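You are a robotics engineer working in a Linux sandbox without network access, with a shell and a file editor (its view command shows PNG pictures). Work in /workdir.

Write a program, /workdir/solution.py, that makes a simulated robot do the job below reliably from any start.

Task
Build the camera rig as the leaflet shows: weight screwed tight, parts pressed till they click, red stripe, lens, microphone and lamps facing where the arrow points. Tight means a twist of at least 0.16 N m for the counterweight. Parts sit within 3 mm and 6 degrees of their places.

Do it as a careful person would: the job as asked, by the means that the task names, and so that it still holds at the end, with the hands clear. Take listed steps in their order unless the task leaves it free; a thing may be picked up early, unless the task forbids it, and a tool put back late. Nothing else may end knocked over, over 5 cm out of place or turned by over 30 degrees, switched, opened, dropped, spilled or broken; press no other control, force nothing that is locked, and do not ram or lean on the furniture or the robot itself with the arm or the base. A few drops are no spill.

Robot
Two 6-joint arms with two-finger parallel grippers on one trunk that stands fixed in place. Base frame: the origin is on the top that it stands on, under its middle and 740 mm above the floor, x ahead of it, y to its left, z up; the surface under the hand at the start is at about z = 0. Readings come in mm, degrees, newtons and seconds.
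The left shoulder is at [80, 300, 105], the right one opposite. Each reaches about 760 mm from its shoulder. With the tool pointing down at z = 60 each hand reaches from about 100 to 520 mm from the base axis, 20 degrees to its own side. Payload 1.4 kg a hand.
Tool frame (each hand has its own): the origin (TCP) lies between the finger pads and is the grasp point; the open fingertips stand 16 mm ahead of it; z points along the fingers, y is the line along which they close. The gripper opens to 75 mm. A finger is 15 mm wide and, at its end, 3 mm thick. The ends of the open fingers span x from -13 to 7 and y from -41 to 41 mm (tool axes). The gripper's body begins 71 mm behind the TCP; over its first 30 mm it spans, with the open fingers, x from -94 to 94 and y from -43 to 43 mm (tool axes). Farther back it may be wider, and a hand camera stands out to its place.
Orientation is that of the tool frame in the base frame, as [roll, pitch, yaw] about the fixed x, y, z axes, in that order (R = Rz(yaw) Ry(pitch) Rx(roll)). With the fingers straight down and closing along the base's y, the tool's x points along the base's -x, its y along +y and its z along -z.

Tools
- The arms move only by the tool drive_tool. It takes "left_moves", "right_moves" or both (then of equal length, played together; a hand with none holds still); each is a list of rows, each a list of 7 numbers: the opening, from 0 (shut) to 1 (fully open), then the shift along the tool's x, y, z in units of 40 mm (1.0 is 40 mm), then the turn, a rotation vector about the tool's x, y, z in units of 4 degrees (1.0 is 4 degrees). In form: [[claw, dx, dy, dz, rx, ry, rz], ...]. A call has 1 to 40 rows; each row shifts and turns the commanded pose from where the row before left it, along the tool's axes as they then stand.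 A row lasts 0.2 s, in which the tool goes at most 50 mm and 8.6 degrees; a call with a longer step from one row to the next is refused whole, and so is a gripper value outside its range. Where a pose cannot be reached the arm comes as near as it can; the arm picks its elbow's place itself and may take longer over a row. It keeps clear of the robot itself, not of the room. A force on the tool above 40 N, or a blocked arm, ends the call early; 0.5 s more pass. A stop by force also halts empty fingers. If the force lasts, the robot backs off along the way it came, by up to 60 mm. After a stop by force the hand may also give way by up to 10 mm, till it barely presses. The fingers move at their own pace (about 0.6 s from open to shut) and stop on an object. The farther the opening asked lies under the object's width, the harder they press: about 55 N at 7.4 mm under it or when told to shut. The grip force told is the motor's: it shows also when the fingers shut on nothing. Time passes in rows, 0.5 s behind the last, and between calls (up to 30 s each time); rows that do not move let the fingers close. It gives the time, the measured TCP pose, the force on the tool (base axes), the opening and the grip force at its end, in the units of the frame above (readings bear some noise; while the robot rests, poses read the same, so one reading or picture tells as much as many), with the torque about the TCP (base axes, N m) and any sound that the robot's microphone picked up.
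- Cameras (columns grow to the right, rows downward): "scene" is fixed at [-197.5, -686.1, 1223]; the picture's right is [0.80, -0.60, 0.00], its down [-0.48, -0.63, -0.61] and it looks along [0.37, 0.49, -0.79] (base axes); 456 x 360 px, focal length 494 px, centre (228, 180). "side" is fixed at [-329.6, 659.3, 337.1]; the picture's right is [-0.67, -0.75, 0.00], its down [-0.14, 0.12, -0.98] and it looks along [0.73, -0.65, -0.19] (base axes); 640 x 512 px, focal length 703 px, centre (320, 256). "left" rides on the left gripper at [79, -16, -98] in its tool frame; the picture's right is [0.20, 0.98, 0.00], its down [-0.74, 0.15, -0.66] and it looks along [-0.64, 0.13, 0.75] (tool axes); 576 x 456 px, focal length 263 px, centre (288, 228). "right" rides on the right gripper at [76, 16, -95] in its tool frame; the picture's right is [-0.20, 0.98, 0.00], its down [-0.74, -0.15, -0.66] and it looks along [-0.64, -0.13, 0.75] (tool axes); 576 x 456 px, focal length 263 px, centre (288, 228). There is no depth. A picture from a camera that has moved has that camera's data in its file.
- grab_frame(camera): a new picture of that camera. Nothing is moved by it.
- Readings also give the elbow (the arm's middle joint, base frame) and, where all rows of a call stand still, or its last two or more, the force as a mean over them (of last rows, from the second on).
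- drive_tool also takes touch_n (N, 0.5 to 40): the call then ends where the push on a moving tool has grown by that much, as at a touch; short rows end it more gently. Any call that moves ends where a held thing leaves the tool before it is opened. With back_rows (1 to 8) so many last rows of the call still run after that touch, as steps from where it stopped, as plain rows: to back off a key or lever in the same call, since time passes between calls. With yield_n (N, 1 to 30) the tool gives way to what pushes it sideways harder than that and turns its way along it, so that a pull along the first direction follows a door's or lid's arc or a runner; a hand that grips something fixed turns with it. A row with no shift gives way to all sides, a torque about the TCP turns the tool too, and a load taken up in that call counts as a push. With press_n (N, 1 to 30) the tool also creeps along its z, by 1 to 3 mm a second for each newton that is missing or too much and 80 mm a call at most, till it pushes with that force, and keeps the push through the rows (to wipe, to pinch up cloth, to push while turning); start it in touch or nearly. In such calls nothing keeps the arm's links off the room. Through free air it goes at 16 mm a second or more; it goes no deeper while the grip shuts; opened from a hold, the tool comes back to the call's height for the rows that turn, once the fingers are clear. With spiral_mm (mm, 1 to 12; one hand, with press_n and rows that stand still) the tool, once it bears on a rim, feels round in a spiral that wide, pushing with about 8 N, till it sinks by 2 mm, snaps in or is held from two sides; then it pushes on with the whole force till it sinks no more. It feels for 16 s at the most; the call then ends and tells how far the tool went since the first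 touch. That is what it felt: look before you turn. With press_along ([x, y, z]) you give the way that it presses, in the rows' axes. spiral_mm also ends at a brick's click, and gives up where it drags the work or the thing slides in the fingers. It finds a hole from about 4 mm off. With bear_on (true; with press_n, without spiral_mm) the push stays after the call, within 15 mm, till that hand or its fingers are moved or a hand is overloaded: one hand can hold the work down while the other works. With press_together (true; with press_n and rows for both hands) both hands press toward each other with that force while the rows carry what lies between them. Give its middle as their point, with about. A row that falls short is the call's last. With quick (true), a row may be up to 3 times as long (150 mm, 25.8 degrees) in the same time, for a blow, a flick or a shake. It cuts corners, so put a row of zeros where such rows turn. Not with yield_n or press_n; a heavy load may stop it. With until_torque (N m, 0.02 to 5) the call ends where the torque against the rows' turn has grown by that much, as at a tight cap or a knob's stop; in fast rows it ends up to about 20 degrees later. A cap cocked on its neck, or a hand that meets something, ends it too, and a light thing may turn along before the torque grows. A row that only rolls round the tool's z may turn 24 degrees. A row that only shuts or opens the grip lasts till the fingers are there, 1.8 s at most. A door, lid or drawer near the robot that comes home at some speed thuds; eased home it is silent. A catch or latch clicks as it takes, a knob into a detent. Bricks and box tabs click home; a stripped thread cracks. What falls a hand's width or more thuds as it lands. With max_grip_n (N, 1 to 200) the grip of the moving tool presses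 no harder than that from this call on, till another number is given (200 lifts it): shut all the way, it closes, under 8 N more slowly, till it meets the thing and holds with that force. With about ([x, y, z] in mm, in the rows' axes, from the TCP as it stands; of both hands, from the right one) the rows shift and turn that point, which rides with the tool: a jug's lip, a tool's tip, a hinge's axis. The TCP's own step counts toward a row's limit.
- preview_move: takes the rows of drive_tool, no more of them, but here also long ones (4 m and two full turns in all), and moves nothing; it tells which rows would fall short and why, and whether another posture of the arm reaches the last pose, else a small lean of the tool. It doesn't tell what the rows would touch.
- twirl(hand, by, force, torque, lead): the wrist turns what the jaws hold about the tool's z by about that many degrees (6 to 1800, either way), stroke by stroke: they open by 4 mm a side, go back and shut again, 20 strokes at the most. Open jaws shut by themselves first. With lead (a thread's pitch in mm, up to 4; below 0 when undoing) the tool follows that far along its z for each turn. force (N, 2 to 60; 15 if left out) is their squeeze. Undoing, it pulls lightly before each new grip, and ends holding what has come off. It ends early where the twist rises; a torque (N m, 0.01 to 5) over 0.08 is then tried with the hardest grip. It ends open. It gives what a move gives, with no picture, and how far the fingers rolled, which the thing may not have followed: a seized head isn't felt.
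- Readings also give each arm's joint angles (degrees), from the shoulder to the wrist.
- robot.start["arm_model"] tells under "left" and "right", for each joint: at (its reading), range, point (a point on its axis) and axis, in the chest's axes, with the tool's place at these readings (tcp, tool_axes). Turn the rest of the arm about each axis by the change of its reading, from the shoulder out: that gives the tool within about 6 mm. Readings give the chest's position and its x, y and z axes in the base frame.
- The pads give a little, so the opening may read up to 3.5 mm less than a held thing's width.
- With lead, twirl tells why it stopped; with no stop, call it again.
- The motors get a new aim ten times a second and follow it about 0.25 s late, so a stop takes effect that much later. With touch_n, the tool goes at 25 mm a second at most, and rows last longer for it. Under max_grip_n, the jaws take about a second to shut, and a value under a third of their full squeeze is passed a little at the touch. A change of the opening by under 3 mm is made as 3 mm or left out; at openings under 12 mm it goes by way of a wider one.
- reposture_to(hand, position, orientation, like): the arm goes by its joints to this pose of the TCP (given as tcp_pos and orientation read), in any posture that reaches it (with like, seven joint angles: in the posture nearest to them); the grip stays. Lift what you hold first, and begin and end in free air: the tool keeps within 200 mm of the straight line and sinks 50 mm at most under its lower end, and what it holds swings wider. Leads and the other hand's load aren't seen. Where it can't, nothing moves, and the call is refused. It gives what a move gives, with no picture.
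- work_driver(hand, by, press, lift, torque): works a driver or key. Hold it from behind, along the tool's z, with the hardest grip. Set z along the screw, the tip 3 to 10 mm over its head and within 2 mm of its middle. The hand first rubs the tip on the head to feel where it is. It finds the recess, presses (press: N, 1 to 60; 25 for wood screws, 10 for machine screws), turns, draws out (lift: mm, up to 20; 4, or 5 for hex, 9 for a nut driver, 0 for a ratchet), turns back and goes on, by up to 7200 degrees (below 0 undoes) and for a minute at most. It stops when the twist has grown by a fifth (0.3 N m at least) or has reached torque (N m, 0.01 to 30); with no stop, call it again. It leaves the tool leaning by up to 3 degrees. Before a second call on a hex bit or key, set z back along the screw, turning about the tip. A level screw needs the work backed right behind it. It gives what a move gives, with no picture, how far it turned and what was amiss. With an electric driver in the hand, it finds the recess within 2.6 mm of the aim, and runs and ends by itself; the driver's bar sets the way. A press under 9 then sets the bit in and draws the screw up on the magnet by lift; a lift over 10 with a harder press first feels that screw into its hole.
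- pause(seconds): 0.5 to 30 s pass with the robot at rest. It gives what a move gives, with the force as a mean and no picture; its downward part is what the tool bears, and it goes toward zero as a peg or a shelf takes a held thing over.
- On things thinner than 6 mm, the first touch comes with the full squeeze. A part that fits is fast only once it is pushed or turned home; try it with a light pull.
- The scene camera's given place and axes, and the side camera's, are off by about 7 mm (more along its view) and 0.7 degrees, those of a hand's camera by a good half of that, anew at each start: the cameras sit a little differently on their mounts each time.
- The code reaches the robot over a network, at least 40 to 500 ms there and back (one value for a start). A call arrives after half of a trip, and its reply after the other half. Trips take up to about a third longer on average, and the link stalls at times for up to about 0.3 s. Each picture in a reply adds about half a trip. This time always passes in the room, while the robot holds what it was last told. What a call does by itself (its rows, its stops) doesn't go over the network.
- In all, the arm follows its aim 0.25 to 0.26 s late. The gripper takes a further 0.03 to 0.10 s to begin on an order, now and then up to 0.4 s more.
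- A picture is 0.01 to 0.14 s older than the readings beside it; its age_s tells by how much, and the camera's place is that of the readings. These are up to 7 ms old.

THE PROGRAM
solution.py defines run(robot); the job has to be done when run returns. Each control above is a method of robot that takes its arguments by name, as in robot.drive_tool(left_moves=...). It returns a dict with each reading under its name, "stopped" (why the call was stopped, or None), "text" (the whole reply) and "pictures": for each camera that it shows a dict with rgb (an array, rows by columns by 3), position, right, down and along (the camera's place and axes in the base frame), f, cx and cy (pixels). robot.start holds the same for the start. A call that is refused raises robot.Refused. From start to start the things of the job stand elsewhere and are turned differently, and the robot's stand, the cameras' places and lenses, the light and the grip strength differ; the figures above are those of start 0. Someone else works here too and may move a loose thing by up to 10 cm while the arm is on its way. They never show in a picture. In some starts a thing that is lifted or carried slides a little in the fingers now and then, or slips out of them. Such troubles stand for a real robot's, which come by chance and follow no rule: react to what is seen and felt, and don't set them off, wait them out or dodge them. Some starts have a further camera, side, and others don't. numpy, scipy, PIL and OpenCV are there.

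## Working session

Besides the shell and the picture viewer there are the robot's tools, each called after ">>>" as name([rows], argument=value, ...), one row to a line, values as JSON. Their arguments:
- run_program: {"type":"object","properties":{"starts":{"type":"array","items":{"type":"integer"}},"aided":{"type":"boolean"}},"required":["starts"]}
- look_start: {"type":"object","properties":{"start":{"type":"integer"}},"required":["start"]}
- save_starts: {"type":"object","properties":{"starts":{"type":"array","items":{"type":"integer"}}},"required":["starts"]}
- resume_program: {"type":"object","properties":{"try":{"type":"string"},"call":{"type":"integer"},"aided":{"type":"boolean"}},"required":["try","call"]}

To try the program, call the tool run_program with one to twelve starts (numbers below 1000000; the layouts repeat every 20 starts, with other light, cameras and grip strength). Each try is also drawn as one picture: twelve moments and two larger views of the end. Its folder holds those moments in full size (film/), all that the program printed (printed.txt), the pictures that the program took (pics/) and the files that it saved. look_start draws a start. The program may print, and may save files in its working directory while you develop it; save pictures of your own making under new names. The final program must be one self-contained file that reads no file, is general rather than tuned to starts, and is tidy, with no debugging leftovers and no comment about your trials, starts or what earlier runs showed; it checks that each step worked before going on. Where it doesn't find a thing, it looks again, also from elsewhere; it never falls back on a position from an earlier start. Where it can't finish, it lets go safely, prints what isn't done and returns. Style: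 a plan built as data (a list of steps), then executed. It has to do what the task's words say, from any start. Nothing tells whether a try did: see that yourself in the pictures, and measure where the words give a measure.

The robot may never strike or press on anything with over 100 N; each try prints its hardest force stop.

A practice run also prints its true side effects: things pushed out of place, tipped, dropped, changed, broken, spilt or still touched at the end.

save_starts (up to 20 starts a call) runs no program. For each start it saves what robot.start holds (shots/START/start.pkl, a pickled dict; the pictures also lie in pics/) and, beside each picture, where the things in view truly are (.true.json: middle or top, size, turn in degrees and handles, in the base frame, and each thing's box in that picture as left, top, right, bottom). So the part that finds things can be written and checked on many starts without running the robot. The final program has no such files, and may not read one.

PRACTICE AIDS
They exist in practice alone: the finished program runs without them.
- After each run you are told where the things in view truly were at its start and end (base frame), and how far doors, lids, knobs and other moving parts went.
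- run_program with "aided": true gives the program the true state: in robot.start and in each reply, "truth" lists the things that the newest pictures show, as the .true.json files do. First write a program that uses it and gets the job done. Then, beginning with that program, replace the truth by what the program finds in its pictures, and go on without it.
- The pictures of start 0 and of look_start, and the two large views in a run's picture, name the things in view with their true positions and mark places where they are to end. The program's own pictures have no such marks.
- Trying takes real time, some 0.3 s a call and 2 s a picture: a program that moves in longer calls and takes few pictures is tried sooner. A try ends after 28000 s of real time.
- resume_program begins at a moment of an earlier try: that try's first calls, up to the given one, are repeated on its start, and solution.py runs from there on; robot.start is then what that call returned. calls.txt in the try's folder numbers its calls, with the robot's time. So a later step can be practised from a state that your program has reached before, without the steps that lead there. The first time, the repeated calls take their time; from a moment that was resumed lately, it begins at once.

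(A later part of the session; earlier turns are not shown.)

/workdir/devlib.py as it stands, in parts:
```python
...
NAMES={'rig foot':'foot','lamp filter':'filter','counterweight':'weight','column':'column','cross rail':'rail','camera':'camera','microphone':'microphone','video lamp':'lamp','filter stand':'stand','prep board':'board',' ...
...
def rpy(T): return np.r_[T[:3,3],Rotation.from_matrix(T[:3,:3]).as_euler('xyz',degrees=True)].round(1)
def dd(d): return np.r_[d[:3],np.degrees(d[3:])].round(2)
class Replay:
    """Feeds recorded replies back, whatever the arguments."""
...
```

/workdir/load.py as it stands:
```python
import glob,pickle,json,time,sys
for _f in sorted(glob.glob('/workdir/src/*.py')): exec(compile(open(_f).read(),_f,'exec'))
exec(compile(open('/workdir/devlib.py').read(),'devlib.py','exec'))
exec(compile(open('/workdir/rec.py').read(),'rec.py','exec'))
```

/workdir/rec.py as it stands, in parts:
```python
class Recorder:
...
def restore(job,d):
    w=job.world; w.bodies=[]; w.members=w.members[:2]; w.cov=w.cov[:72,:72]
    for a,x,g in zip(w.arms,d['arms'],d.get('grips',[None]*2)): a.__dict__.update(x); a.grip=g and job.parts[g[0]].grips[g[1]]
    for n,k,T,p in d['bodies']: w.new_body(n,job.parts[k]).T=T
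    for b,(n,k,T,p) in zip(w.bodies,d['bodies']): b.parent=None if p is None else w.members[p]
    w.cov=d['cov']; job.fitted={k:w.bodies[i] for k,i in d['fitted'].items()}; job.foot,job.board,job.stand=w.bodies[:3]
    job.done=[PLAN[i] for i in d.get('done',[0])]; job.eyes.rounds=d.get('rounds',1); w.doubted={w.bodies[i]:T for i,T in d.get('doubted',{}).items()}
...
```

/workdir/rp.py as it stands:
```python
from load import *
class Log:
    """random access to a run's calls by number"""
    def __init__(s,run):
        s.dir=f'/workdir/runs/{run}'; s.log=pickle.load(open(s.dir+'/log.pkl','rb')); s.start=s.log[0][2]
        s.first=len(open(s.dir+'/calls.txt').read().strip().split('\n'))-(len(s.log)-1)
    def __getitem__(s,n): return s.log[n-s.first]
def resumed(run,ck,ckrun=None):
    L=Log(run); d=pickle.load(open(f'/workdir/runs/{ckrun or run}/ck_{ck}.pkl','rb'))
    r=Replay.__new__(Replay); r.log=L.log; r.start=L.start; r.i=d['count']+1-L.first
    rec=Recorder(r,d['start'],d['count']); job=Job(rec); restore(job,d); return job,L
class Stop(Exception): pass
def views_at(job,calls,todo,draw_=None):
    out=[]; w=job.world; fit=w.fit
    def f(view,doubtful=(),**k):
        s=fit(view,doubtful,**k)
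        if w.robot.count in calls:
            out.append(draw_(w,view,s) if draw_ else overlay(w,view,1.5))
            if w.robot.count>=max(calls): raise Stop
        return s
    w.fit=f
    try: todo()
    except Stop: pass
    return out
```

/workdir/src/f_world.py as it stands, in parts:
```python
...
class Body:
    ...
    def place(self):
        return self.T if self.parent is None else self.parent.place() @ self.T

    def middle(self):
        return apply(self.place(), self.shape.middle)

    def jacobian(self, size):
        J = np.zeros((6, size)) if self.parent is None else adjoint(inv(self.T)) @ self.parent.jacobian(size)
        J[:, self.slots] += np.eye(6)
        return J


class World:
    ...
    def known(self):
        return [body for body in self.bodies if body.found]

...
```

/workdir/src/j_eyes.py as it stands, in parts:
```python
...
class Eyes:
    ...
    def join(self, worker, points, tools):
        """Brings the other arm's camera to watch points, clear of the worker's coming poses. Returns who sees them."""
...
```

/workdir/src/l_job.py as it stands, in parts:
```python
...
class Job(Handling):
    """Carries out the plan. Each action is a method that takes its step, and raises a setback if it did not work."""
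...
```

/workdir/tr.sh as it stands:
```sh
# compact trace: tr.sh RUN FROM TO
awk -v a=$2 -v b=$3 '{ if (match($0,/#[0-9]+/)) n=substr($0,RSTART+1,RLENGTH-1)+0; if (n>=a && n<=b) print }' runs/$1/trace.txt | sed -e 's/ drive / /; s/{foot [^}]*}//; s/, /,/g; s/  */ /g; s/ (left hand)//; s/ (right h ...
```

```bash
cd /workdir && sed -i 's/; s\/ (left hand)\/\/;/; s\/stops so far: [0-9]*,the hardest at [0-9]* N\/\/; s\/the [a-z]* tool went since the first touch\/went\/; s\/ (left hand)\/\/;/' tr.sh && bash tr.sh 015_start2 379 432 200 | grep -v -e look -e CHECK; bash tr.sh 015_start2 699 727 200 | grep -v -e look -e CHECK; grep -n "spiral" runs/015_start*/trace.txt | sed 's/.*o [0-9.]* M//' | cut -c1-330 | sed 's/stops so far: [0-9]*, the hardest at [0-9]* N//; s/{foot.*//'
```

```text
 #380 l 5 [268.5,-60.9,195.8] F [1.0,-3.9,-2.0] o 49.2  {came 288 -55 193 y-90 t1} 
 #381 l 1 [267.7,-58.8,195.1] F [1.0,-4.4,-1.9] o 49.2  {came 287 -53 193 y-90 t1} 
 #384 l 1 [267.7,-59.8,193.9] F [0.2,6.1,-6.0] o 49.2  {came 287 -53 192 y-90 t1} 
 #385 l 1 [267.3,-59.0,193.9] F [0.8,-5.7,-0.6] o 49.2  {came 287 -53 191 y-90 t1} 
 #386 l 1 [267.4,-59.0,193.7] F [0.6,-2.6,-3.6] o 49.2  {came 287 -53 191 y-90 t1} 
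 #387 l 1 [266.1,-58.6,192.6] F [1.9,-4.0,-2.1] o 49.2  {came 286 -52 190 y-90 t1} 
 #388 l 6 [267.5,-57.9,190.6] F [-0.4,-1.2,1.2] o 49.2  {came 285 -52 189 y-90 t1} 
 #389 l 1 [268.0,-58.1,190.8] F [-1.6,4.9,-3.7] o 49.2  {came 286 -52 189 y-90 t1} 
 #390 l 6 {'press_n': 8,'spiral_mm': 4} [261.7,-61.5,176.9] F [-1.46,1.3,5.98] o 49.2 M [0.07,-0.13,-0.1] went: [-4.2,-0.2,-3.4] |  {came 283 -54 180 y-89 t7} 
 #391 l 1 [261.8,-61.7,177.2] F [6.2,5.2,1.5] o 49.2  {came 283 -54 180 y-89 t6} 
 ENTERED [2.7,-0.1,0.3,7.7,-0.7,1.5] of 8.4
 #392 l 2 [261.7,-61.5,177.0] F [4.5,-3.0,5.9] o 49.2  {came 283 -54 180 y-89 t6} 
 #393 l 2 [261.7,-61.5,176.5] F [2.5,-1.3,6.8] o 49.2  {came 283 -54 180 y-89 t7} 
 #394 l 2 [261.5,-61.5,176.0] F [1.2,0.0,10.2] o 49.2  {came 283 -54 179 y-89 t7} 
 #395 l 2 [261.4,-61.3,175.8] F [1.8,-3.2,10.5] o 49.2  {came 282 -54 179 y-89 t7} 
 #396 l 2 [261.4,-61.3,175.2] F [0.8,-0.1,11.9] o 49.2  {came 282 -54 179 y-89 t8} 
 #397 l 2 [262.2,-60.7,175.3] F [0.3,2.9,8.9] o 49.2  {came 282 -54 179 y-89 t8} 
 #398 l 2 [261.3,-61.3,174.9] F [0.6,-0.7,11.6] o 49.2  {came 282 -54 179 y-89 t8} 
 #399 l 2 [261.0,-61.2,174.6] F [1.0,1.9,10.5] o 49.2  {came 282 -54 179 y-89 t8} 
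 #400 l 2 [261.0,-61.2,174.5] F [1.3,0.6,12.0] o 49.2  {came 282 -54 179 y-89 t8} 
 #401 l 2 [260.8,-61.5,174.4] F [0.2,-0.8,13.1] o 49.2  {came 282 -54 179 y-89 t8} 
 #402 l 2 [260.7,-61.6,174.4] F [1.5,1.1,12.4] o 49.2  {came 282 -54 179 y-89 t8} 
 #403 l 2 [260.8,-61.7,174.3] F [1.8,2.9,10.8] o 49.2  {came 282 -54 179 y-89 t8} 
 #404 l 2 [260.8,-61.6,174.0] F [1.1,2.9,12.9] o 49.2  {came 282 -54 179 y-89 t8} 
 #405 l 2 [260.6,-61.3,173.8] F [0.6,0.3,15.7] o 49.2  {came 282 -54 179 y-89 t8} 
 #406 l 2 [260.6,-61.2,173.5] F [-0.2,2.1,14.4] o 49.2  {came 282 -54 179 y-89 t8} 
 #407 l 2 [260.5,-61.5,173.4] F [1.4,1.5,16.1] o 49.2  {came 282 -54 179 y-89 t8} 
 #408 l 2 [260.4,-61.0,173.3] F [0.1,-1.9,17.9] o 49.2  {came 282 -54 179 y-89 t8} 
 #409 l 2 [260.9,-60.5,173.0] F [0.5,-1.7,16.6] o 49.2  {came 282 -54 179 y-89 t8} 
 #410 l 2 [260.7,-60.7,172.8] F [-0.2,-0.3,17.6] o 49.2  {came 282 -54 179 y-89 t8} 
 #411 l 2 [260.9,-60.5,172.5] F [-0.4,-0.1,19.1] o 49.2  {came 282 -54 179 y-89 t9} 
 #412 l 2 [260.9,-60.8,172.2] F [0.3,0.4,17.5] o 49.2  {came 282 -54 179 y-89 t9} 
 #413 l 2 [260.2,-61.4,171.9] F [-0.5,1.6,20.5] o 49.2  {came 281 -54 179 y-89 t9} 
 #414 l 2 [260.5,-61.0,171.8] F [-1.7,3.1,19.2] o 49.2  {came 281 -54 179 y-89 t9} 
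 #415 l 2 [260.7,-60.6,171.4] F [-0.1,1.7,18.1] o 49.2  {came 281 -54 179 y-89 t9} 
 #416 l 2 [260.0,-60.6,171.2] F [0.3,0.8,21.5] o 49.2  {came 281 -54 179 y-89 t9} 
 #417 l 2 [260.7,-60.9,171.1] F [0.0,1.0,20.5] o 49.2  {came 281 -54 179 y-89 t9} 
 #418 l 2 [260.9,-59.9,170.4] F [-0.9,0.7,21.7] o 49.2  {came 281 -54 179 y-89 t9} 
 #419 l 2 [259.8,-59.9,169.2] F [0.0,0.4,23.6] o 49.2  {came 281 -54 179 y-89 t9} 
 #420 l 2 [259.2,-61.2,167.9] F [-0.3,2.0,21.7] o 49.2  {came 281 -54 179 y-89 t10} 
 #421 l 2 [259.5,-60.6,166.9] F [0.1,2.8,24.4] o 49.2  {came 281 -54 179 y-89 t10} 
 #422 l 2 [258.9,-60.8,165.8] F [0.3,0.4,24.7] o 49.2  {came 281 -54 179 y-89 t10} 
 #423 l 2 [258.6,-60.7,165.4] F [-0.1,0.7,25.1] o 49.2  {came 280 -54 179 y-89 t11} 
 #424 l 2 [259.2,-60.4,165.0] F [0.3,2.6,21.7] o 49.2  {came 280 -54 179 y-89 t11} 
 #425 l 2 [258.3,-60.8,164.5] F [0.1,0.7,24.2] o 49.2  {came 280 -54 179 y-89 t11} 
 #426 l 2 [258.1,-60.8,163.8] F [0.3,2.7,24.3] o 49.2  {came 280 -54 179 y-89 t12} 
 #427 l 2 [257.8,-60.7,163.1] F [-0.3,0.1,25.5] o 49.2  {came 279 -54 178 y-89 t13} 
 #428 l 2 [257.2,-61.0,162.1] F [0.1,2.2,27.1] o 49.2  {came 279 -54 178 y-89 t14} 
 #429 l 4 [261.6,-60.3,173.1] F [-2.5,2.6,6.6] o 49.2  {came 280 -54 179 y-89 t12} 
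 #430 l 4 [260.2,-61.5,176.6] F [3.3,1.4,2.4] o 49.2  {came 281 -54 180 y-89 t10} 
 #431 l 5 [253.5,-60.2,190.0] F [1.0,6.4,-7.3] o 49.2  {came 273 -53 190 y-90 t6} 
SETBACK #432 Miss('the camera did not click')
STEP press camera #432
 LEG line_up camera left grip 1 tilt 36 cost 2.4 last #432
 #699 l 7 [272.7,-63.2,192.0] F [-2.6,5.0,-8.3] o 49.2  {came 290 -57 195 y-90 t5} 
 #700 l 2 [269.1,-59.2,191.1] F [2.9,-7.1,0.3] o 49.2  {came 288 -52 194 y-90 t5} 
 #703 l 1 [269.1,-62.3,191.8] F [2.3,-4.8,-1.8] o 49.2  {came 286 -56 193 y-90 t3} 
 #704 l 1 [267.8,-61.1,191.9] F [1.6,-3.7,-1.0] o 49.2  {came 286 -54 193 y-90 t3} 
 #707 l 1 [269.3,-62.3,190.2] F [0.0,-1.6,-2.9] o 49.2  {came 287 -56 192 y-90 t2} 
 #708 l 1 [268.9,-61.0,190.2] F [1.7,-5.4,0.0] o 49.2  {came 287 -54 191 y-90 t2} 
 #709 l 1 [268.2,-60.0,189.3] F [1.2,-3.7,-0.2] o 49.2  {came 286 -53 190 y-90 t2} 
 #710 l 6 [268.5,-59.0,186.5] F [-1.1,-1.8,6.0] o 49.2  {came 286 -52 189 y-90 t2} 
 #711 l 1 [268.5,-59.0,186.8] F [-0.6,-1.7,3.7] o 49.2  {came 286 -52 189 y-90 t2} 
 #712 l 6 {'press_n': 8,'spiral_mm': 4} [270.3,-61.3,178.8] F [-3.31,1.13,7.16] o 49.2 M [0.08,0.11,0.02] went: [2.3,-2.1,-7.7] |  | STOP 6: it sank and bears again,or is held from two sides {came 288
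 ENTERED [2.0,2.5,-0.5,0.7,-1.2,-0.1] of 8.4
 #713 l 2 [269.8,-61.4,178.2] F [1.3,-3.1,6.9] o 49.2  {came 288 -54 181 y-90 t2} 
 #714 l 2 [270.0,-61.2,177.7] F [0.7,-3.2,9.4] o 49.2  {came 288 -54 181 y-90 t2} 
 #715 l 2 [270.1,-61.2,177.0] F [-0.6,-2.2,10.7] o 49.2  {came 288 -54 181 y-90 t2} 
 #716 l 2 [269.9,-61.1,176.6] F [-1.5,-1.3,12.5] o 49.2  {came 288 -54 180 y-90 t2} 
 #717 l 2 [269.7,-61.1,176.6] F [-2.7,-1.3,11.9] o 49.2  {came 288 -54 180 y-90 t2} 
 #718 l 2 [269.8,-61.1,176.3] F [-3.8,0.2,12.9] o 49.2  {came 288 -54 180 y-90 t2} 
 #719 l 2 [269.5,-61.0,175.6] F [-5.2,2.9,11.9] o 49.2  {came 288 -54 180 y-90 t2} 
 #720 l 2 [269.4,-61.3,175.3] F [-6.1,3.9,13.2] o 49.2  {came 288 -54 180 y-90 t3} 
 #721 l 2 [269.3,-61.0,174.8] F [-2.1,-3.0,20.8] o 49.2 heard: snap |  {came 288 -54 180 y-90 t2} 
 #722 l 4 [269.6,-61.5,177.9] F [3.1,-5.8,8.8] o 49.2  {came 288 -54 180 y-90 t1} 
 #723 l 1 [268.7,-61.8,178.1] F [0.42,-0.12,0.09] o 72.0  {came 289 -54 180 y-90 t0} 
 #724 l 3 [270.0,-56.9,194.5] F [-3.0,4.0,-3.4] o 72.0  {came 289 -54 180 y-90 t0} 
 #725 l 4 [266.8,-52.4,231.6] F [1.6,-2.6,2.5] o 72.0  {came 289 -54 180 y-90 t0} 
STEP press microphone #727
 LEG take microphone left grip 0 tilt 45 cost 4.2 last #727
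 [-0.63, -0.32, -0.13] the right tool went since the first touch: [0.6, 0.7, -2.3]  {weig 380 30 49 y52 t0} 
 [-0.11, 0.02, 0.05] the right tool went since the first touch: [4.8, 13.5, -16.9] | STOP 6 (right hand): it sank and bears again, or is held from two sides  {rail 327 164 88 y-102 t28} 
 [-0.15, 0.13, 0.07] the right tool went since the first touch: [-0.2, -0.7, -0.4]  {rail 306 -51 151 y-88 t3} 
 [0.07, -0.13, -0.1] the left tool went since the first touch: [-4.2, -0.2, -3.4] |   {came 283 -54 180 y-89 t7} 
 [0.01, 0.17, -0.02] the left tool went since the first touch: [-2.8, -1.4, -8.5] |  | STOP 6 (left hand): it sank and bears again, or is held from two sides  {came 284 -54 181 y-88 t5} 
 [0.0, 0.17, -0.03] the left tool went since the first touch: [-4.0, -2.2, -7.1] |  | STOP 6 (left hand): it sank and bears again, or is held from two sides  {came 283 -54 183 y-88 t7} 
 [-0.01, -0.14, 0.03] the left tool went since the first touch: [-5.7, -3.4, -7.8] |  | STOP 6 (left hand): it sank and bears again, or is held from two sides  {came 283 -55 183 y-88 t9} 
 [0.12, -0.02, 0.04] the left tool went since the first touch: [4.3, 2.4, -1.7] |   {came 294 -50 189 y-89 t7} 
 [0.08, 0.11, 0.02] the left tool went since the first touch: [2.3, -2.1, -7.7] |  | STOP 6 (left hand): it sank and bears again, or is held from two sides  {came 288 -54 181 y-90 t1} 
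 [-0.03, 0.0, 0.0] the right tool went since the first touch: [-0.9, 0.0, -5.4] |  | STOP 6 (right hand): it sank and bears again, or is held from two sides  {micr 301 -53 233 y-90 t2} 
 [-0.07, 0.16, -0.04] the right tool went since the first touch: [-0.4, 1.2, -7.9] | heard: snap |  | STOP 6 (right hand): it sank and bears again, or is held from two sides  {lamp 306 61 191 y-91 t1} 
 [0.11, 0.0, -0.04] the right tool went since the first touch: [-12.0, 8.9, -9.8] |  | STOP 6 (right hand): it sank and bears again, or is held from two sides  {filt 318 -337 51 y91 t4} 
 [-0.02, -0.17, -0.03] the right tool went since the first touch: [0.1, 0.2, 0.2] |   {filt 306 -169 274 y-90 t0} 
 [-0.13, -0.17, -0.02] the right tool went since the first touch: [-0.6, -0.5, 0.6] |   {filt 306 -170 274 y-87 t1} 
```

```bash
cd /workdir && python3 - <<'EOF'
import pickle
L=pickle.load(open('runs/015_start2/log.pkl','rb'))
U=('left_','right_','left joints','right joints','chest ','truth')
for i,(n,k,r) in enumerate(L):
    if 'spiral_mm' in k: print(i,'dt %.1f'%(r['clock']-L[i-1][2]['clock']),' | '.join(l for l in r['text'].split('\n') if l.strip() and not l.startswith(U) and not l.startswith(('clock','stops')))[:330], '|| stopped:',r['stopped'])
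print(L[301][2].keys())
EOF
cat t24.py; ls -la runs/015_start2 | head -40; free -m
```

```text
301 dt 17.1 the right tool went since the first touch: [-0.2, -0.7, -0.4] || stopped: None
390 dt 17.9 the left tool went since the first touch: [-4.2, -0.2, -3.4] || stopped: None
451 dt 6.0 the left tool went since the first touch: [-2.8, -1.4, -8.5] | stopped in row 6 (left hand): it sank and bears again, or is held from two sides; the commanded pose is now the measured one || stopped: stopped in row 6 (left hand): it sank and bears again, or is held from two sides; the commanded pose is now the measured one
521 dt 11.6 the left tool went since the first touch: [-4.0, -2.2, -7.1] | stopped in row 6 (left hand): it sank and bears again, or is held from two sides; the commanded pose is now the measured one || stopped: stopped in row 6 (left hand): it sank and bears again, or is held from two sides; the commanded pose is now the measured one
590 dt 15.6 the left tool went since the first touch: [-5.7, -3.4, -7.8] | stopped in row 6 (left hand): it sank and bears again, or is held from two sides; the commanded pose is now the measured one || stopped: stopped in row 6 (left hand): it sank and bears again, or is held from two sides; the commanded pose is now the measured one
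657 dt 17.2 the left tool went since the first touch: [4.3, 2.4, -1.7] || stopped: None
712 dt 12.5 the left tool went since the first touch: [2.3, -2.1, -7.7] | stopped in row 6 (left hand): it sank and bears again, or is held from two sides; the commanded pose is now the measured one || stopped: stopped in row 6 (left hand): it sank and bears again, or is held from two sides; the commanded pose is now the measured one
773 dt 5.4 the right tool went since the first touch: [-0.9, 0.0, -5.4] | stopped in row 6 (right hand): it sank and bears again, or is held from two sides; the commanded pose is now the measured one || stopped: stopped in row 6 (right hand): it sank and bears again, or is held from two sides; the commanded pose is now the measured one
842 dt 10.0 the right tool went since the first touch: [-0.4, 1.2, -7.9] | heard: snap | stopped in row 6 (right hand): it sank and bears again, or is held from two sides; the commanded pose is now the measured one || stopped: stopped in row 6 (right hand): it sank and bears again, or is held from two sides; the commanded pose is now the measured one
960 dt 13.1 the right tool went since the first touch: [-12.0, 8.9, -9.8] | stopped in row 6 (right hand): it sank and bears again, or is held from two sides; the commanded pose is now the measured one || stopped: stopped in row 6 (right hand): it sank and bears again, or is held from two sides; the commanded pose is now the measured one
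1089 dt 17.0 the right tool went since the first touch: [0.1, 0.2, 0.2] || stopped: None
1156 dt 16.8 the right tool went since the first touch: [-0.6, -0.5, 0.6] || stopped: None
dict_keys(['stopped', 'text', 'clock', 'left_tcp_pos', 'left_orientation', 'left_contact_force', 'left_mean force', 'left_moment', 'left_opening', 'left_grip_force', 'left_joint angles', 'left_elbow', 'right_tcp_pos', 'right_orientation', 'right_contact_force', 'right_mean force', 'right_moment', 'right_opening', 'right_grip_force', 'right_joint angles', 'right_elbow', "right joints allow a turn about the tool's z of", 'the right tool went since the first touch', 'chest position', 'chest axes', 'truth', 'pictures'])
from rp import *
def at_check(run,n,P=None):
    """job restored just before the check that takes picture n"""
    L=Log(run); C=pickle.load(open(L.dir+'/checks.pkl','rb'))
    d,arms,bodies=[c for c in C if c[0]['count']<n][-1]
    st=L.start if L.first==0 else pickle.load(open(sorted(glob.glob(L.dir+'/ck_*.pkl'))[0],'rb'))['start']
    r=Replay.__new__(Replay); r.log=L.log; r.start=st; r.i=d['count']+1-L.first
    job=Job(Recorder(r,st,d['count'])); restore(job,d); w=job.world
    return job,[w.arms[a] for a in arms],[w.bodies[b] for b in bodies]
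if __name__=='__main__':
    ims=[]
    for n in map(int,sys.argv[2:]):
        job,arms,bodies=at_check(sys.argv[1],n); w=job.world
        vs=[job.eyes.view(a) for a in arms]; v=vs[min(len(vs)-1,n-(w.robot.count-len(vs))-1)]
        ims.append(overlay(w,v,1.5))
    tile(ims,W=1730)
total 280920
drwxr-xr-x  4 agent agent      4096 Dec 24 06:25 .
drwxr-xr-x 19 agent agent      4096 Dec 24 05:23 ..
-rw-r--r--  1 agent agent     28505 Jan  1  1970 calls.txt
-rw-r--r--  1 agent agent  27208789 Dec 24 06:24 checks.pkl
-rw-r--r--  1 agent agent   3306665 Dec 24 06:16 ck_1005.pkl
-rw-r--r--  1 agent agent   3306706 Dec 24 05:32 ck_124.pkl
-rw-r--r--  1 agent agent   3306757 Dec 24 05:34 ck_146.pkl
-rw-r--r--  1 agent agent   3306789 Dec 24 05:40 ck_244.pkl
-rw-r--r--  1 agent agent   3306770 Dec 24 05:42 ck_278.pkl
-rw-r--r--  1 agent agent   3306818 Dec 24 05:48 ck_360.pkl
-rw-r--r--  1 agent agent   3306543 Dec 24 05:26 ck_40.pkl
-rw-r--r--  1 agent agent   3306698 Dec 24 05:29 ck_72.pkl
-rw-r--r--  1 agent agent   3306806 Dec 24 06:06 ck_727.pkl
-rw-r--r--  1 agent agent   3306846 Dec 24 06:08 ck_784.pkl
-rw-r--r--  1 agent agent   3306813 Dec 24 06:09 ck_814.pkl
-rw-r--r--  1 agent agent   3306832 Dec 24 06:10 ck_847.pkl
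-rw-r--r--  1 agent agent   3306665 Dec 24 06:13 ck_934.pkl
drwxr-xr-x  2 agent agent      4096 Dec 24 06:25 film
-rw-r--r--  1 agent agent   1252204 Jan  1  1970 film.png
-rw-r--r--  1 agent agent 215743261 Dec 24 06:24 log.pkl
drwxr-xr-x  2 agent agent     20480 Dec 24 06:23 pics
-rw-r--r--  1 agent agent       919 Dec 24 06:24 printed.txt
-rw-r--r--  1 agent agent    133636 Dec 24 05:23 solution.py
-rw-r--r--  1 agent agent    222942 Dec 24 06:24 trace.txt
               total        used        free      shared  buff/cache   available
Mem:            3984         387        3321          13         500        3597
Swap:              0           0           0
```

```bash
cd /workdir && df -h . | tail -1; cat rp.py; bash tr.sh 015_start2 376 384 250 | grep -e look -e CHECK; python3 t24.py 015_start2 382 383 295 296
```

```text
/dev/vda        252G  2.5G   79G   4% /
from load import *
class Log:
    """random access to a run's calls by number"""
    def __init__(s,run):
        s.dir=f'/workdir/runs/{run}'; s.log=pickle.load(open(s.dir+'/log.pkl','rb')); s.start=s.log[0][2]
        s.first=len(open(s.dir+'/calls.txt').read().strip().split('\n'))-(len(s.log)-1)
    def __getitem__(s,n): return s.log[n-s.first]
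def resumed(run,ck,ckrun=None):
    L=Log(run); d=pickle.load(open(f'/workdir/runs/{ckrun or run}/ck_{ck}.pkl','rb'))
    r=Replay.__new__(Replay); r.log=L.log; r.start=L.start; r.i=d['count']+1-L.first
    rec=Recorder(r,d['start'],d['count']); job=Job(rec); restore(job,d); return job,L
class Stop(Exception): pass
def views_at(job,calls,todo,draw_=None):
    out=[]; w=job.world; fit=w.fit
    def f(view,doubtful=(),**k):
        s=fit(view,doubtful,**k)
        if w.robot.count in calls:
            out.append(draw_(w,view,s) if draw_ else overlay(w,view,1.5))
            if w.robot.count>=max(calls): raise Stop
        return s
    w.fit=f
    try: todo()
    except Stop: pass
    return out
 #378 look l foot:14/1.00 boar:208/1.00 stan:34/0.85 filt:15/0.92 rail:81/0.94 lamp:88/1.00 lamp:163/1.00
 #379 look r foot:165/0.91 boar:90/1.00 colu:65/0.52 rail:238/0.92 lamp:101/0.97 micr:11/0.09 weig:24/0.42
 #379 look l foot:14/1.00 boar:208/1.00 stan:34/0.85 filt:14/0.91 rail:81/0.93 came:196/0.83 lamp:88/1.00 lamp:163/0.99 | dcame [-0.2,-0.0,0.0,-0.0,0.3,0.0]
 #379 look r foot:165/0.91 boar:90/1.00 colu:65/0.52 rail:237/0.92 came:96/0.93 lamp:101/0.97 micr:11/0.09 weig:24/0.42 | dcame [-0.3,-0.2,-0.1,-0.1,0.5,-0.0]
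 CHECK foot moved [0.0,0.0,0.0,-0.0,-0.0,0.0] est [320.9,-54.0,27.1,-0.1,0.1,-89.2] true [322.0,-54.0,28.0] y -89.0 t 0
 CHECK camera moved [-0.4,-0.2,-0.0,-0.2,0.8,0.0] est [284.9,-51.0,210.0,-1.0,1.5,-91.0] true [286.0,-51.0,210.0] y -91.0 t 3
 #382 look l foot:18/1.00 boar:204/1.00 stan:40/0.86 filt:9/0.82 filt:18/0.93 rail:74/0.85 lamp:92/0.99 lamp:167/1.00
 #383 look r foot:165/0.91 boar:90/1.00 colu:65/0.53 rail:229/0.94 lamp:101/0.97 micr:11/0.09 weig:24/0.42
 #383 look l foot:18/1.00 boar:204/1.00 stan:40/0.86 filt:9/0.82 filt:18/0.93 rail:75/0.85 came:187/0.88 lamp:92/0.99 lamp:167/1.00 | dcame [0.0,-0.0,0.0,-0.0,0.0,-0.0]
 #383 look r foot:165/0.91 boar:90/1.00 colu:65/0.53 rail:229/0.94 came:79/0.95 lamp:101/0.97 micr:11/0.09 weig:24/0.42 | dcame [-0.1,0.0,0.0,-0.0,0.2,-0.0]
 CHECK camera moved [-0.1,0.0,0.0,-0.0,0.2,-0.0] est [286.0,-52.0,192.7,0.2,-0.1,-90.7] true [287.0,-53.0,193.0] y -90.0 t 1
```

View /workdir/v/a.png

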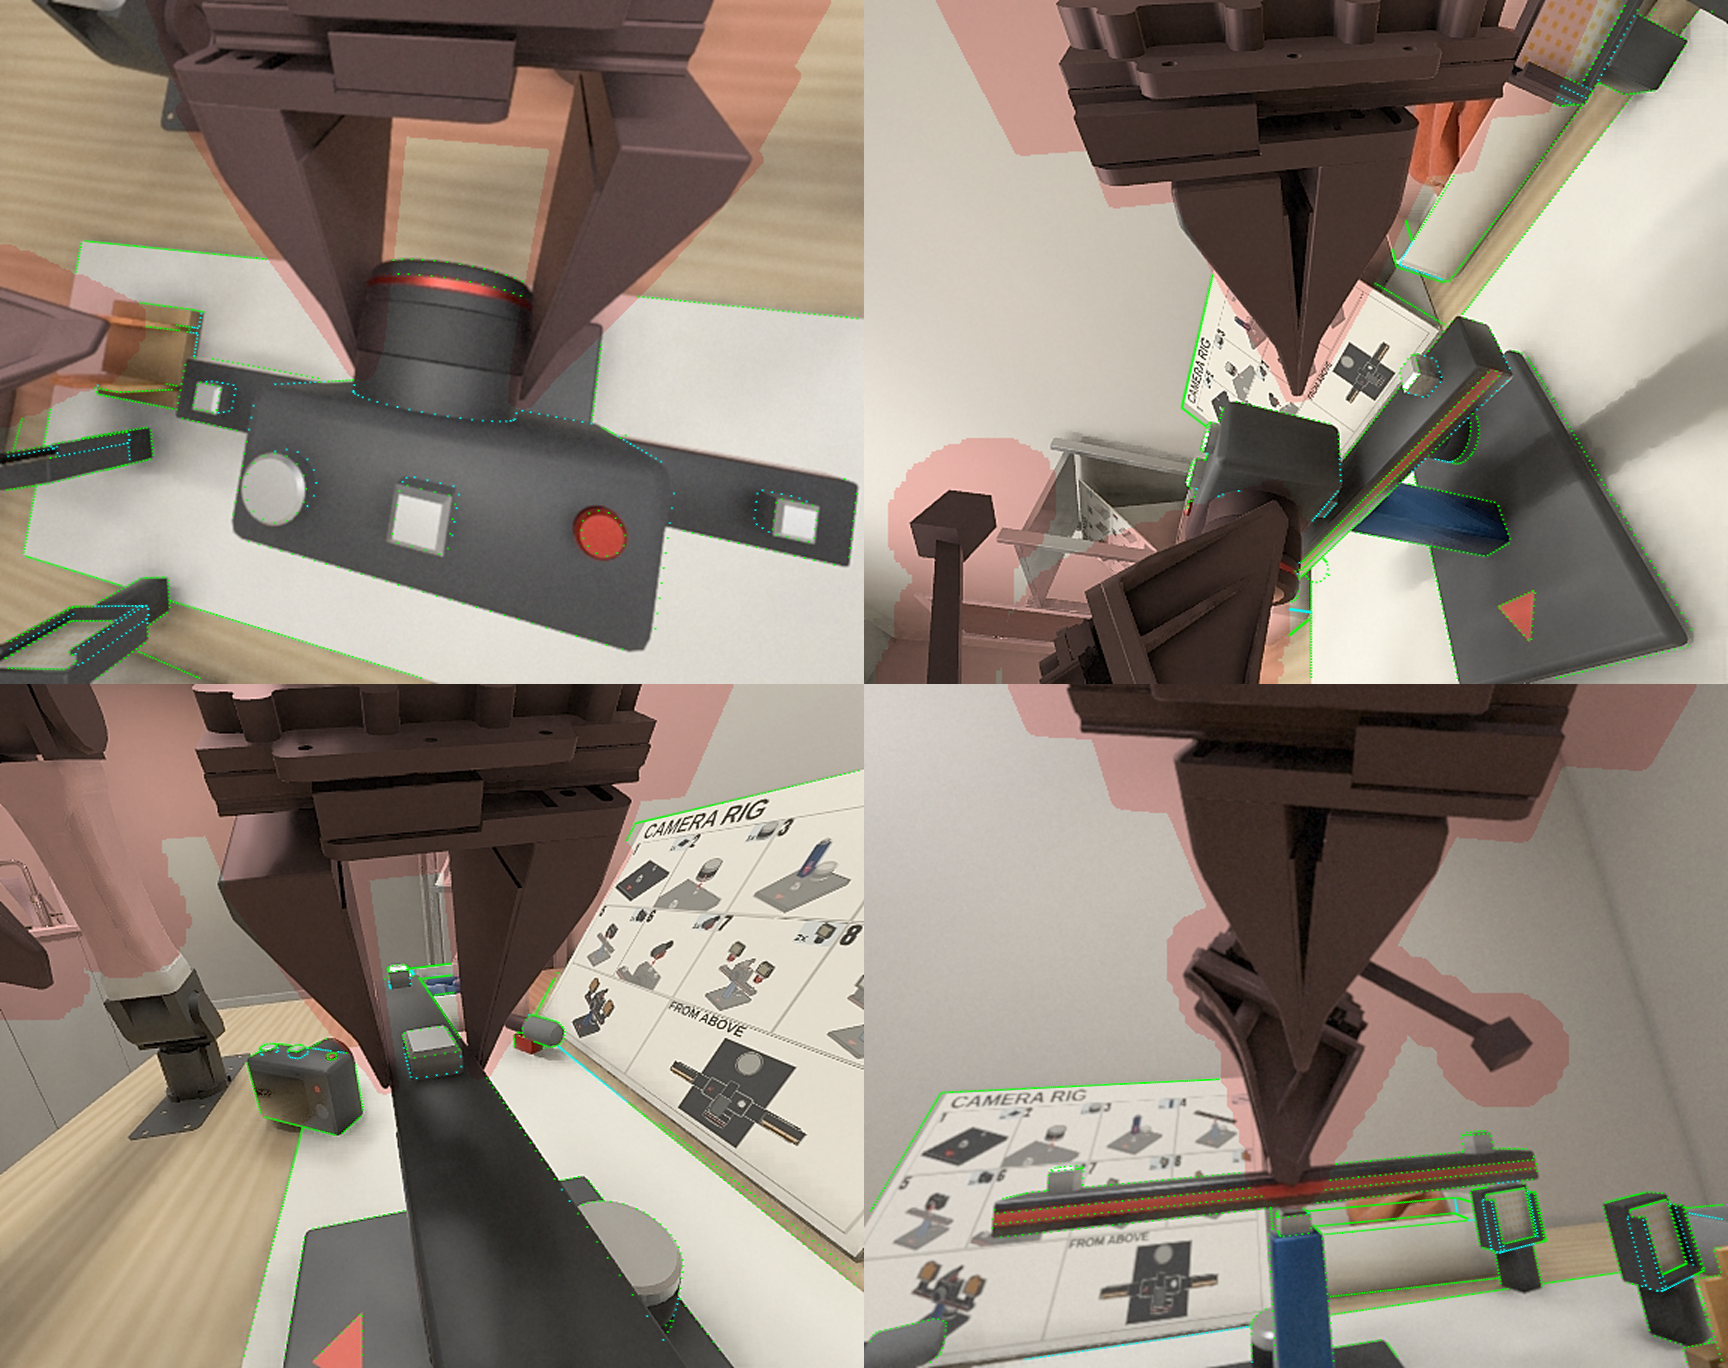

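```bash
cd /workdir && cat > t30.py <<'EOF'
from t24 import *
import load
from cal import cached_parts
L=Log(sys.argv[1]); C=pickle.load(open(L.dir+'/checks.pkl','rb'))
r=Replay.__new__(Replay); r.log=L.log; r.start=L.start; r.i=1
job=Job(Recorder(r,L.start,0))
for n in map(int,sys.argv[2:]):
    d=[c for c in C if c[0]['count']<n][-1][0]; restore(job,d); w=job.world
    print('#',d['count'])
    tr=L[d['count']+1][2]['truth']
    for b in w.known():
        if b.parent is not None and b.name!='filter' or b.name=='foot':
            J=b.jacobian(len(w.cov)); sd=np.sqrt(np.diag(J@w.cov@J.T))
            t=[t for t in tr if NAMES.get(t['name'])==b.name]
            print('  ',b.name,'rel',rpy(b.T),'abs',rpy(b.place()),'mid',b.middle().round(1),'sd',dd(sd),t and (t[0]['centre'],t[0]['yaw'],t[0]['tilt']))
EOF
python3 t30.py 015_start2 296 340 360 383 450 700 770 800
```

```text
# 294
   foot rel [320.6 -54.3  10.   -0.    0.1 -89.3] abs [320.6 -54.3  10.   -0.    0.1 -89.3] mid [320.6 -54.3  27.2] sd [0.62 0.61 0.12 0.06 0.06 0.16] ([322.0, -54.0, 28.0], -89.0, 0)
   column rel [  0.2 -15.   17.1  -0.2  -0.5   0.3] abs [305.6 -54.7  27.1  -0.3  -0.4 -89. ] mid [305.8 -54.3  81.9] sd [0.71 0.73 0.35 0.63 0.46 0.58] ([307.0, -54.0, 82.0], -177.0, 0)
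   rail rel [ 11.7   0.7  23.5 179.3  30.3   0. ] abs [306.8 -54.3 140.2   0.   -0.4 -88.9] mid [306.7 -54.2 154. ] sd [0.99 0.87 0.63 0.44 0.23 0.32] ([309.0, -54.0, 155.0], -89.0, 1)
   weight rel [ 0.  62.2 17.2 -0.1  0.  -0.3] abs [382.7 -53.6  27.2  -0.2   0.1 -89.6] mid [382.8 -53.6  43.2] sd [0.63 0.61 0.14 0.23 0.21 0.65] ([384.0, -53.0, 43.0], -155.0, 0)
# 338
   foot rel [320.6 -54.1  10.   -0.    0.1 -89.2] abs [320.6 -54.1  10.   -0.    0.1 -89.2] mid [320.6 -54.1  27.1] sd [0.61 0.61 0.11 0.06 0.05 0.15] ([322.0, -54.0, 28.0], -89.0, 0)
   column rel [  0.4 -15.   17.2  -0.5  -0.5  -0. ] abs [305.6 -54.7  27.1  -0.5  -0.5 -89.3] mid [306.1 -54.3  82. ] sd [0.65 0.72 0.24 0.4  0.18 0.35] ([307.0, -54.0, 82.0], -177.0, 0)
   rail rel [ 13.4   0.4  20.1 178.9  48.9  -0.4] abs [307.6 -53.9 140.8  -0.2  -0.5 -89.1] mid [307.6 -53.8 154.5] sd [0.85 0.97 0.52 0.42 0.15 0.28] ([307.0, -54.0, 155.0], -89.0, 1)
   weight rel [ 0.  62.1 17.2 -0.1  0.1 -0.3] abs [382.7 -53.3  27.2  -0.2   0.2 -89.6] mid [382.8 -53.4  43.2] sd [0.61 0.61 0.13 0.23 0.2  0.63] ([384.0, -53.0, 43.0], -155.0, 0)
# 358
   foot rel [320.6 -54.    9.9  -0.    0.1 -89.3] abs [320.6 -54.    9.9  -0.    0.1 -89.3] mid [320.6 -54.1  27.1] sd [1.17 1.17 0.13 0.07 0.07 0.77] ([322.0, -54.0, 28.0], -89.0, 0)
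   column rel [  0.5 -15.   17.1  -0.6  -0.5  -0.3] abs [305.6 -54.7  27.1  -0.6  -0.4 -89.6] mid [306.2 -54.3  81.9] sd [1.2  1.23 0.24 0.38 0.17 0.82] ([307.0, -54.0, 82.0], -177.0, 0)
   rail rel [ 0.   0.  99.7  0.   0.   0. ] abs [306.7 -54.  126.8  -0.6  -0.4 -89.6] mid [306.8 -53.9 140.5] sd [1.29 1.42 0.47 0.89 0.82 1.14] ([307.0, -54.0, 141.0], -91.0, 0)
   weight rel [ 0.  62.1 17.3 -0.1  0.1 -0.4] abs [382.7 -53.3  27.2  -0.2   0.2 -89.6] mid [382.8 -53.3  43.2] sd [1.43 1.17 0.15 0.23 0.21 0.98] ([384.0, -53.0, 43.0], -155.0, 0)
# 381
   foot rel [320.9 -54.   10.   -0.1   0.1 -89.2] abs [320.9 -54.   10.   -0.1   0.1 -89.2] mid [320.9 -54.   27.1] sd [0.61 0.62 0.12 0.06 0.06 0.16] ([322.0, -54.0, 28.0], -89.0, 0)
   column rel [  0.4 -15.3  17.5   0.1  -0.5  -1.1] abs [305.6 -54.6  27.5  -0.1  -0.4 -90.3] mid [305.7 -54.3  82.3] sd [0.64 0.66 0.19 0.2  0.12 0.26] ([307.0, -54.0, 82.0], -177.0, 0)
   rail rel [  0.2  -0.3 100.3   0.2   0.3  -0.3] abs [305.4 -54.2 127.8   0.2  -0.1 -90.6] mid [305.2 -54.2 141.5] sd [0.64 0.63 0.21 0.2  0.08 0.16] ([307.0, -54.0, 141.0], -91.0, 0)
   camera rel [  9.4 -10.1  54.6 142.   -2.7  92. ] abs [306.5 -55.1 156.4   0.3  -0.3 -90.6] mid [287.1 -54.7 193. ] sd [0.83 0.81 0.52 0.27 0.28 0.35] ([287.0, -53.0, 193.0], -90.0, 1)
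   weight rel [ 0.  62.1 17.3 -0.   0.1 -0.4] abs [383.  -53.2  27.2  -0.2   0.2 -89.6] mid [383.  -53.2  43.2] sd [0.63 0.62 0.14 0.22 0.2  0.61] ([384.0, -53.0, 43.0], -155.0, 0)
# 443
   foot rel [320.4 -53.   10.1  -0.4   0.1 -88.1] abs [320.4 -53.   10.1  -0.4   0.1 -88.1] mid [320.5 -53.   27.3] sd [0.61 0.63 0.22 0.13 0.09 0.16] ([321.0, -53.0, 28.0], -88.0, 0)
   column rel [  0.2 -15.5  17.5   0.1  -0.4  -1.4] abs [305.  -53.7  27.7  -0.3  -0.4 -89.5] mid [305.3 -53.4  82.6] sd [0.64 0.66 0.27 0.19 0.14 0.27] ([306.0, -53.0, 82.0], -176.0, 0)
   rail rel [  0.4  -0.4 100.3   0.3   0.3  -0.1] abs [305.  -53.5 128.1  -0.   -0.1 -89.6] mid [304.9 -53.4 141.8] sd [0.62 0.62 0.22 0.15 0.08 0.16] ([306.0, -53.0, 141.0], -89.0, 0)
   camera rel [ 12.  -10.2  53.8 144.   -3.3  93.1] abs [305.5 -54.7 155.6  -0.1   0.  -89.5] mid [286.3 -54.8 192.4] sd [0.73 0.72 0.39 0.23 0.22 0.3 ] ([286.0, -52.0, 192.0], -89.0, 1)
   weight rel [ 0.  62.1 17.3  0.   0.1 -0.4] abs [382.5 -51.   27.1  -0.4   0.2 -88.5] mid [382.6 -51.1  43.1] sd [0.63 0.64 0.28 0.25 0.21 0.62] ([383.0, -51.0, 43.0], -154.0, 0)
# 696
   foot rel [320.2 -53.   10.2  -0.7   0.  -87.9] abs [320.2 -53.   10.2  -0.7   0.  -87.9] mid [320.4 -53.   27.4] sd [0.58 0.58 0.13 0.07 0.05 0.14] ([323.0, -54.0, 28.0], -88.0, 0)
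   column rel [ -0.1 -15.6  17.5   0.2  -0.4  -2. ] abs [304.8 -53.5  27.9  -0.5  -0.4 -89.9] mid [305.2 -53.1  82.8] sd [0.6  0.6  0.18 0.11 0.12 0.24] ([308.0, -54.0, 82.0], -176.0, 0)
   rail rel [  0.8  -0.7 100.3   0.2   0.3   0.5] abs [304.9 -53.5 128.2  -0.2  -0.1 -89.4] mid [304.8 -53.5 142. ] sd [0.59 0.58 0.11 0.07 0.04 0.14] ([308.0, -54.0, 141.0], -89.0, 0)
   camera rel [ 32.3 -12.1  34.9 173.8  -5.6  89. ] abs [307.9 -53.2 185.    3.5  -6.1 -88.9] mid [286.4 -49.8 220.3] sd [1.49 2.11 2.13 2.   1.02 1.08] ([289.0, -49.0, 220.0], -89.0, 7)
   weight rel [ 0.  62.  17.4  0.   0.2 -0.4] abs [382.4 -50.8  26.9  -0.6   0.2 -88.4] mid [382.6 -50.9  42.9] sd [0.6  0.6  0.18 0.23 0.2  0.61] ([385.0, -52.0, 43.0], -154.0, 0)
# 767
   foot rel [321.  -53.3  10.3  -0.6   0.  -87.9] abs [321.  -53.3  10.3  -0.6   0.  -87.9] mid [321.2 -53.3  27.4] sd [0.57 0.55 0.12 0.06 0.05 0.14] ([323.0, -54.0, 28.0], -88.0, 0)
   column rel [ -0.2 -15.6  17.5   0.2  -0.4  -2.1] abs [305.6 -53.7  28.   -0.5  -0.4 -90. ] mid [306.  -53.3  82.8] sd [0.59 0.56 0.18 0.11 0.12 0.23] ([308.0, -54.0, 82.0], -176.0, 0)
   rail rel [  0.9  -0.7 100.2   0.2   0.3   0.7] abs [305.7 -53.9 128.2  -0.2  -0.1 -89.3] mid [305.6 -53.8 142. ] sd [0.58 0.55 0.12 0.07 0.04 0.14] ([308.0, -54.0, 141.0], -89.0, 0)
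   camera rel [ 0.1  0.4 16.  -0.1 -0.2 -0.7] abs [306.1 -53.9 144.2  -0.4  -0.3 -90. ] mid [287.1 -53.8 181.1] sd [0.64 0.61 0.3  0.23 0.24 0.24] ([289.0, -54.0, 180.0], -90.0, 0)
   microphone rel [ 16.3   0.1  29.1 134.8   0.1 -89.7] abs [305.9 -54.4 220.2  -0.2  -0.6 -90.1] mid [299.5 -54.1 242.6] sd [0.85 0.8  0.55 0.41 0.61 0.63] ([301.0, -54.0, 242.0], -89.0, 1)
   weight rel [ 0.  62.  17.4  0.1  0.2 -0.5] abs [383.2 -51.   27.   -0.5   0.3 -88.4] mid [383.3 -51.1  43. ] sd [0.59 0.56 0.16 0.21 0.18 0.6 ] ([385.0, -52.0, 43.0], -154.0, 0)
# 797
   foot rel [321.5 -53.4  10.2  -0.6   0.1 -87.8] abs [321.5 -53.4  10.2  -0.6   0.1 -87.8] mid [321.7 -53.4  27.4] sd [0.58 0.57 0.13 0.07 0.06 0.15] ([323.0, -54.0, 28.0], -88.0, 0)
   column rel [ -0.2 -15.6  17.5   0.2  -0.4  -2.1] abs [306.1 -53.8  27.9  -0.4  -0.4 -89.9] mid [306.5 -53.4  82.7] sd [0.6  0.58 0.19 0.11 0.12 0.23] ([308.0, -54.0, 82.0], -176.0, 0)
   rail rel [  0.9  -0.7 100.2   0.2   0.3   0.7] abs [306.1 -54.  128.1  -0.2  -0.1 -89.2] mid [306.1 -54.  141.9] sd [0.59 0.57 0.13 0.07 0.05 0.14] ([308.0, -54.0, 141.0], -89.0, 0)
   camera rel [ 0.1  0.6 16.  -0.2 -0.2 -0.9] abs [306.8 -54.  144.1  -0.4  -0.2 -90.1] mid [287.7 -53.8 181. ] sd [0.6  0.58 0.2  0.11 0.11 0.16] ([289.0, -54.0, 180.0], -90.0, 0)
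   lamp rel [ 37.3  -0.   61.8 150.1   0.1 -90. ] abs [ 307.6 -170.1  159.5   -0.3   -0.4  -89.3] mid [ 307.8 -169.8  207.5] sd [0.77 0.79 0.5  0.34 0.29 0.34] ([310.0, -170.0, 208.0], -89.0, 0)
   microphone rel [ 0.  -0.1 65.4  0.5  0.2  0. ] abs [307.1 -53.8 209.5   0.1  -0.  -90.1] mid [300.6 -53.8 231.9] sd [0.66 0.66 0.32 0.38 0.46 0.4 ] ([301.0, -54.0, 232.0], -90.0, 0)
   weight rel [ 0.  62.  17.4  0.1  0.2 -0.5] abs [383.7 -51.   27.   -0.5   0.3 -88.3] mid [383.8 -51.   43. ] sd [0.6  0.57 0.16 0.21 0.19 0.6 ] ([385.0, -52.0, 43.0], -154.0, 0)
```

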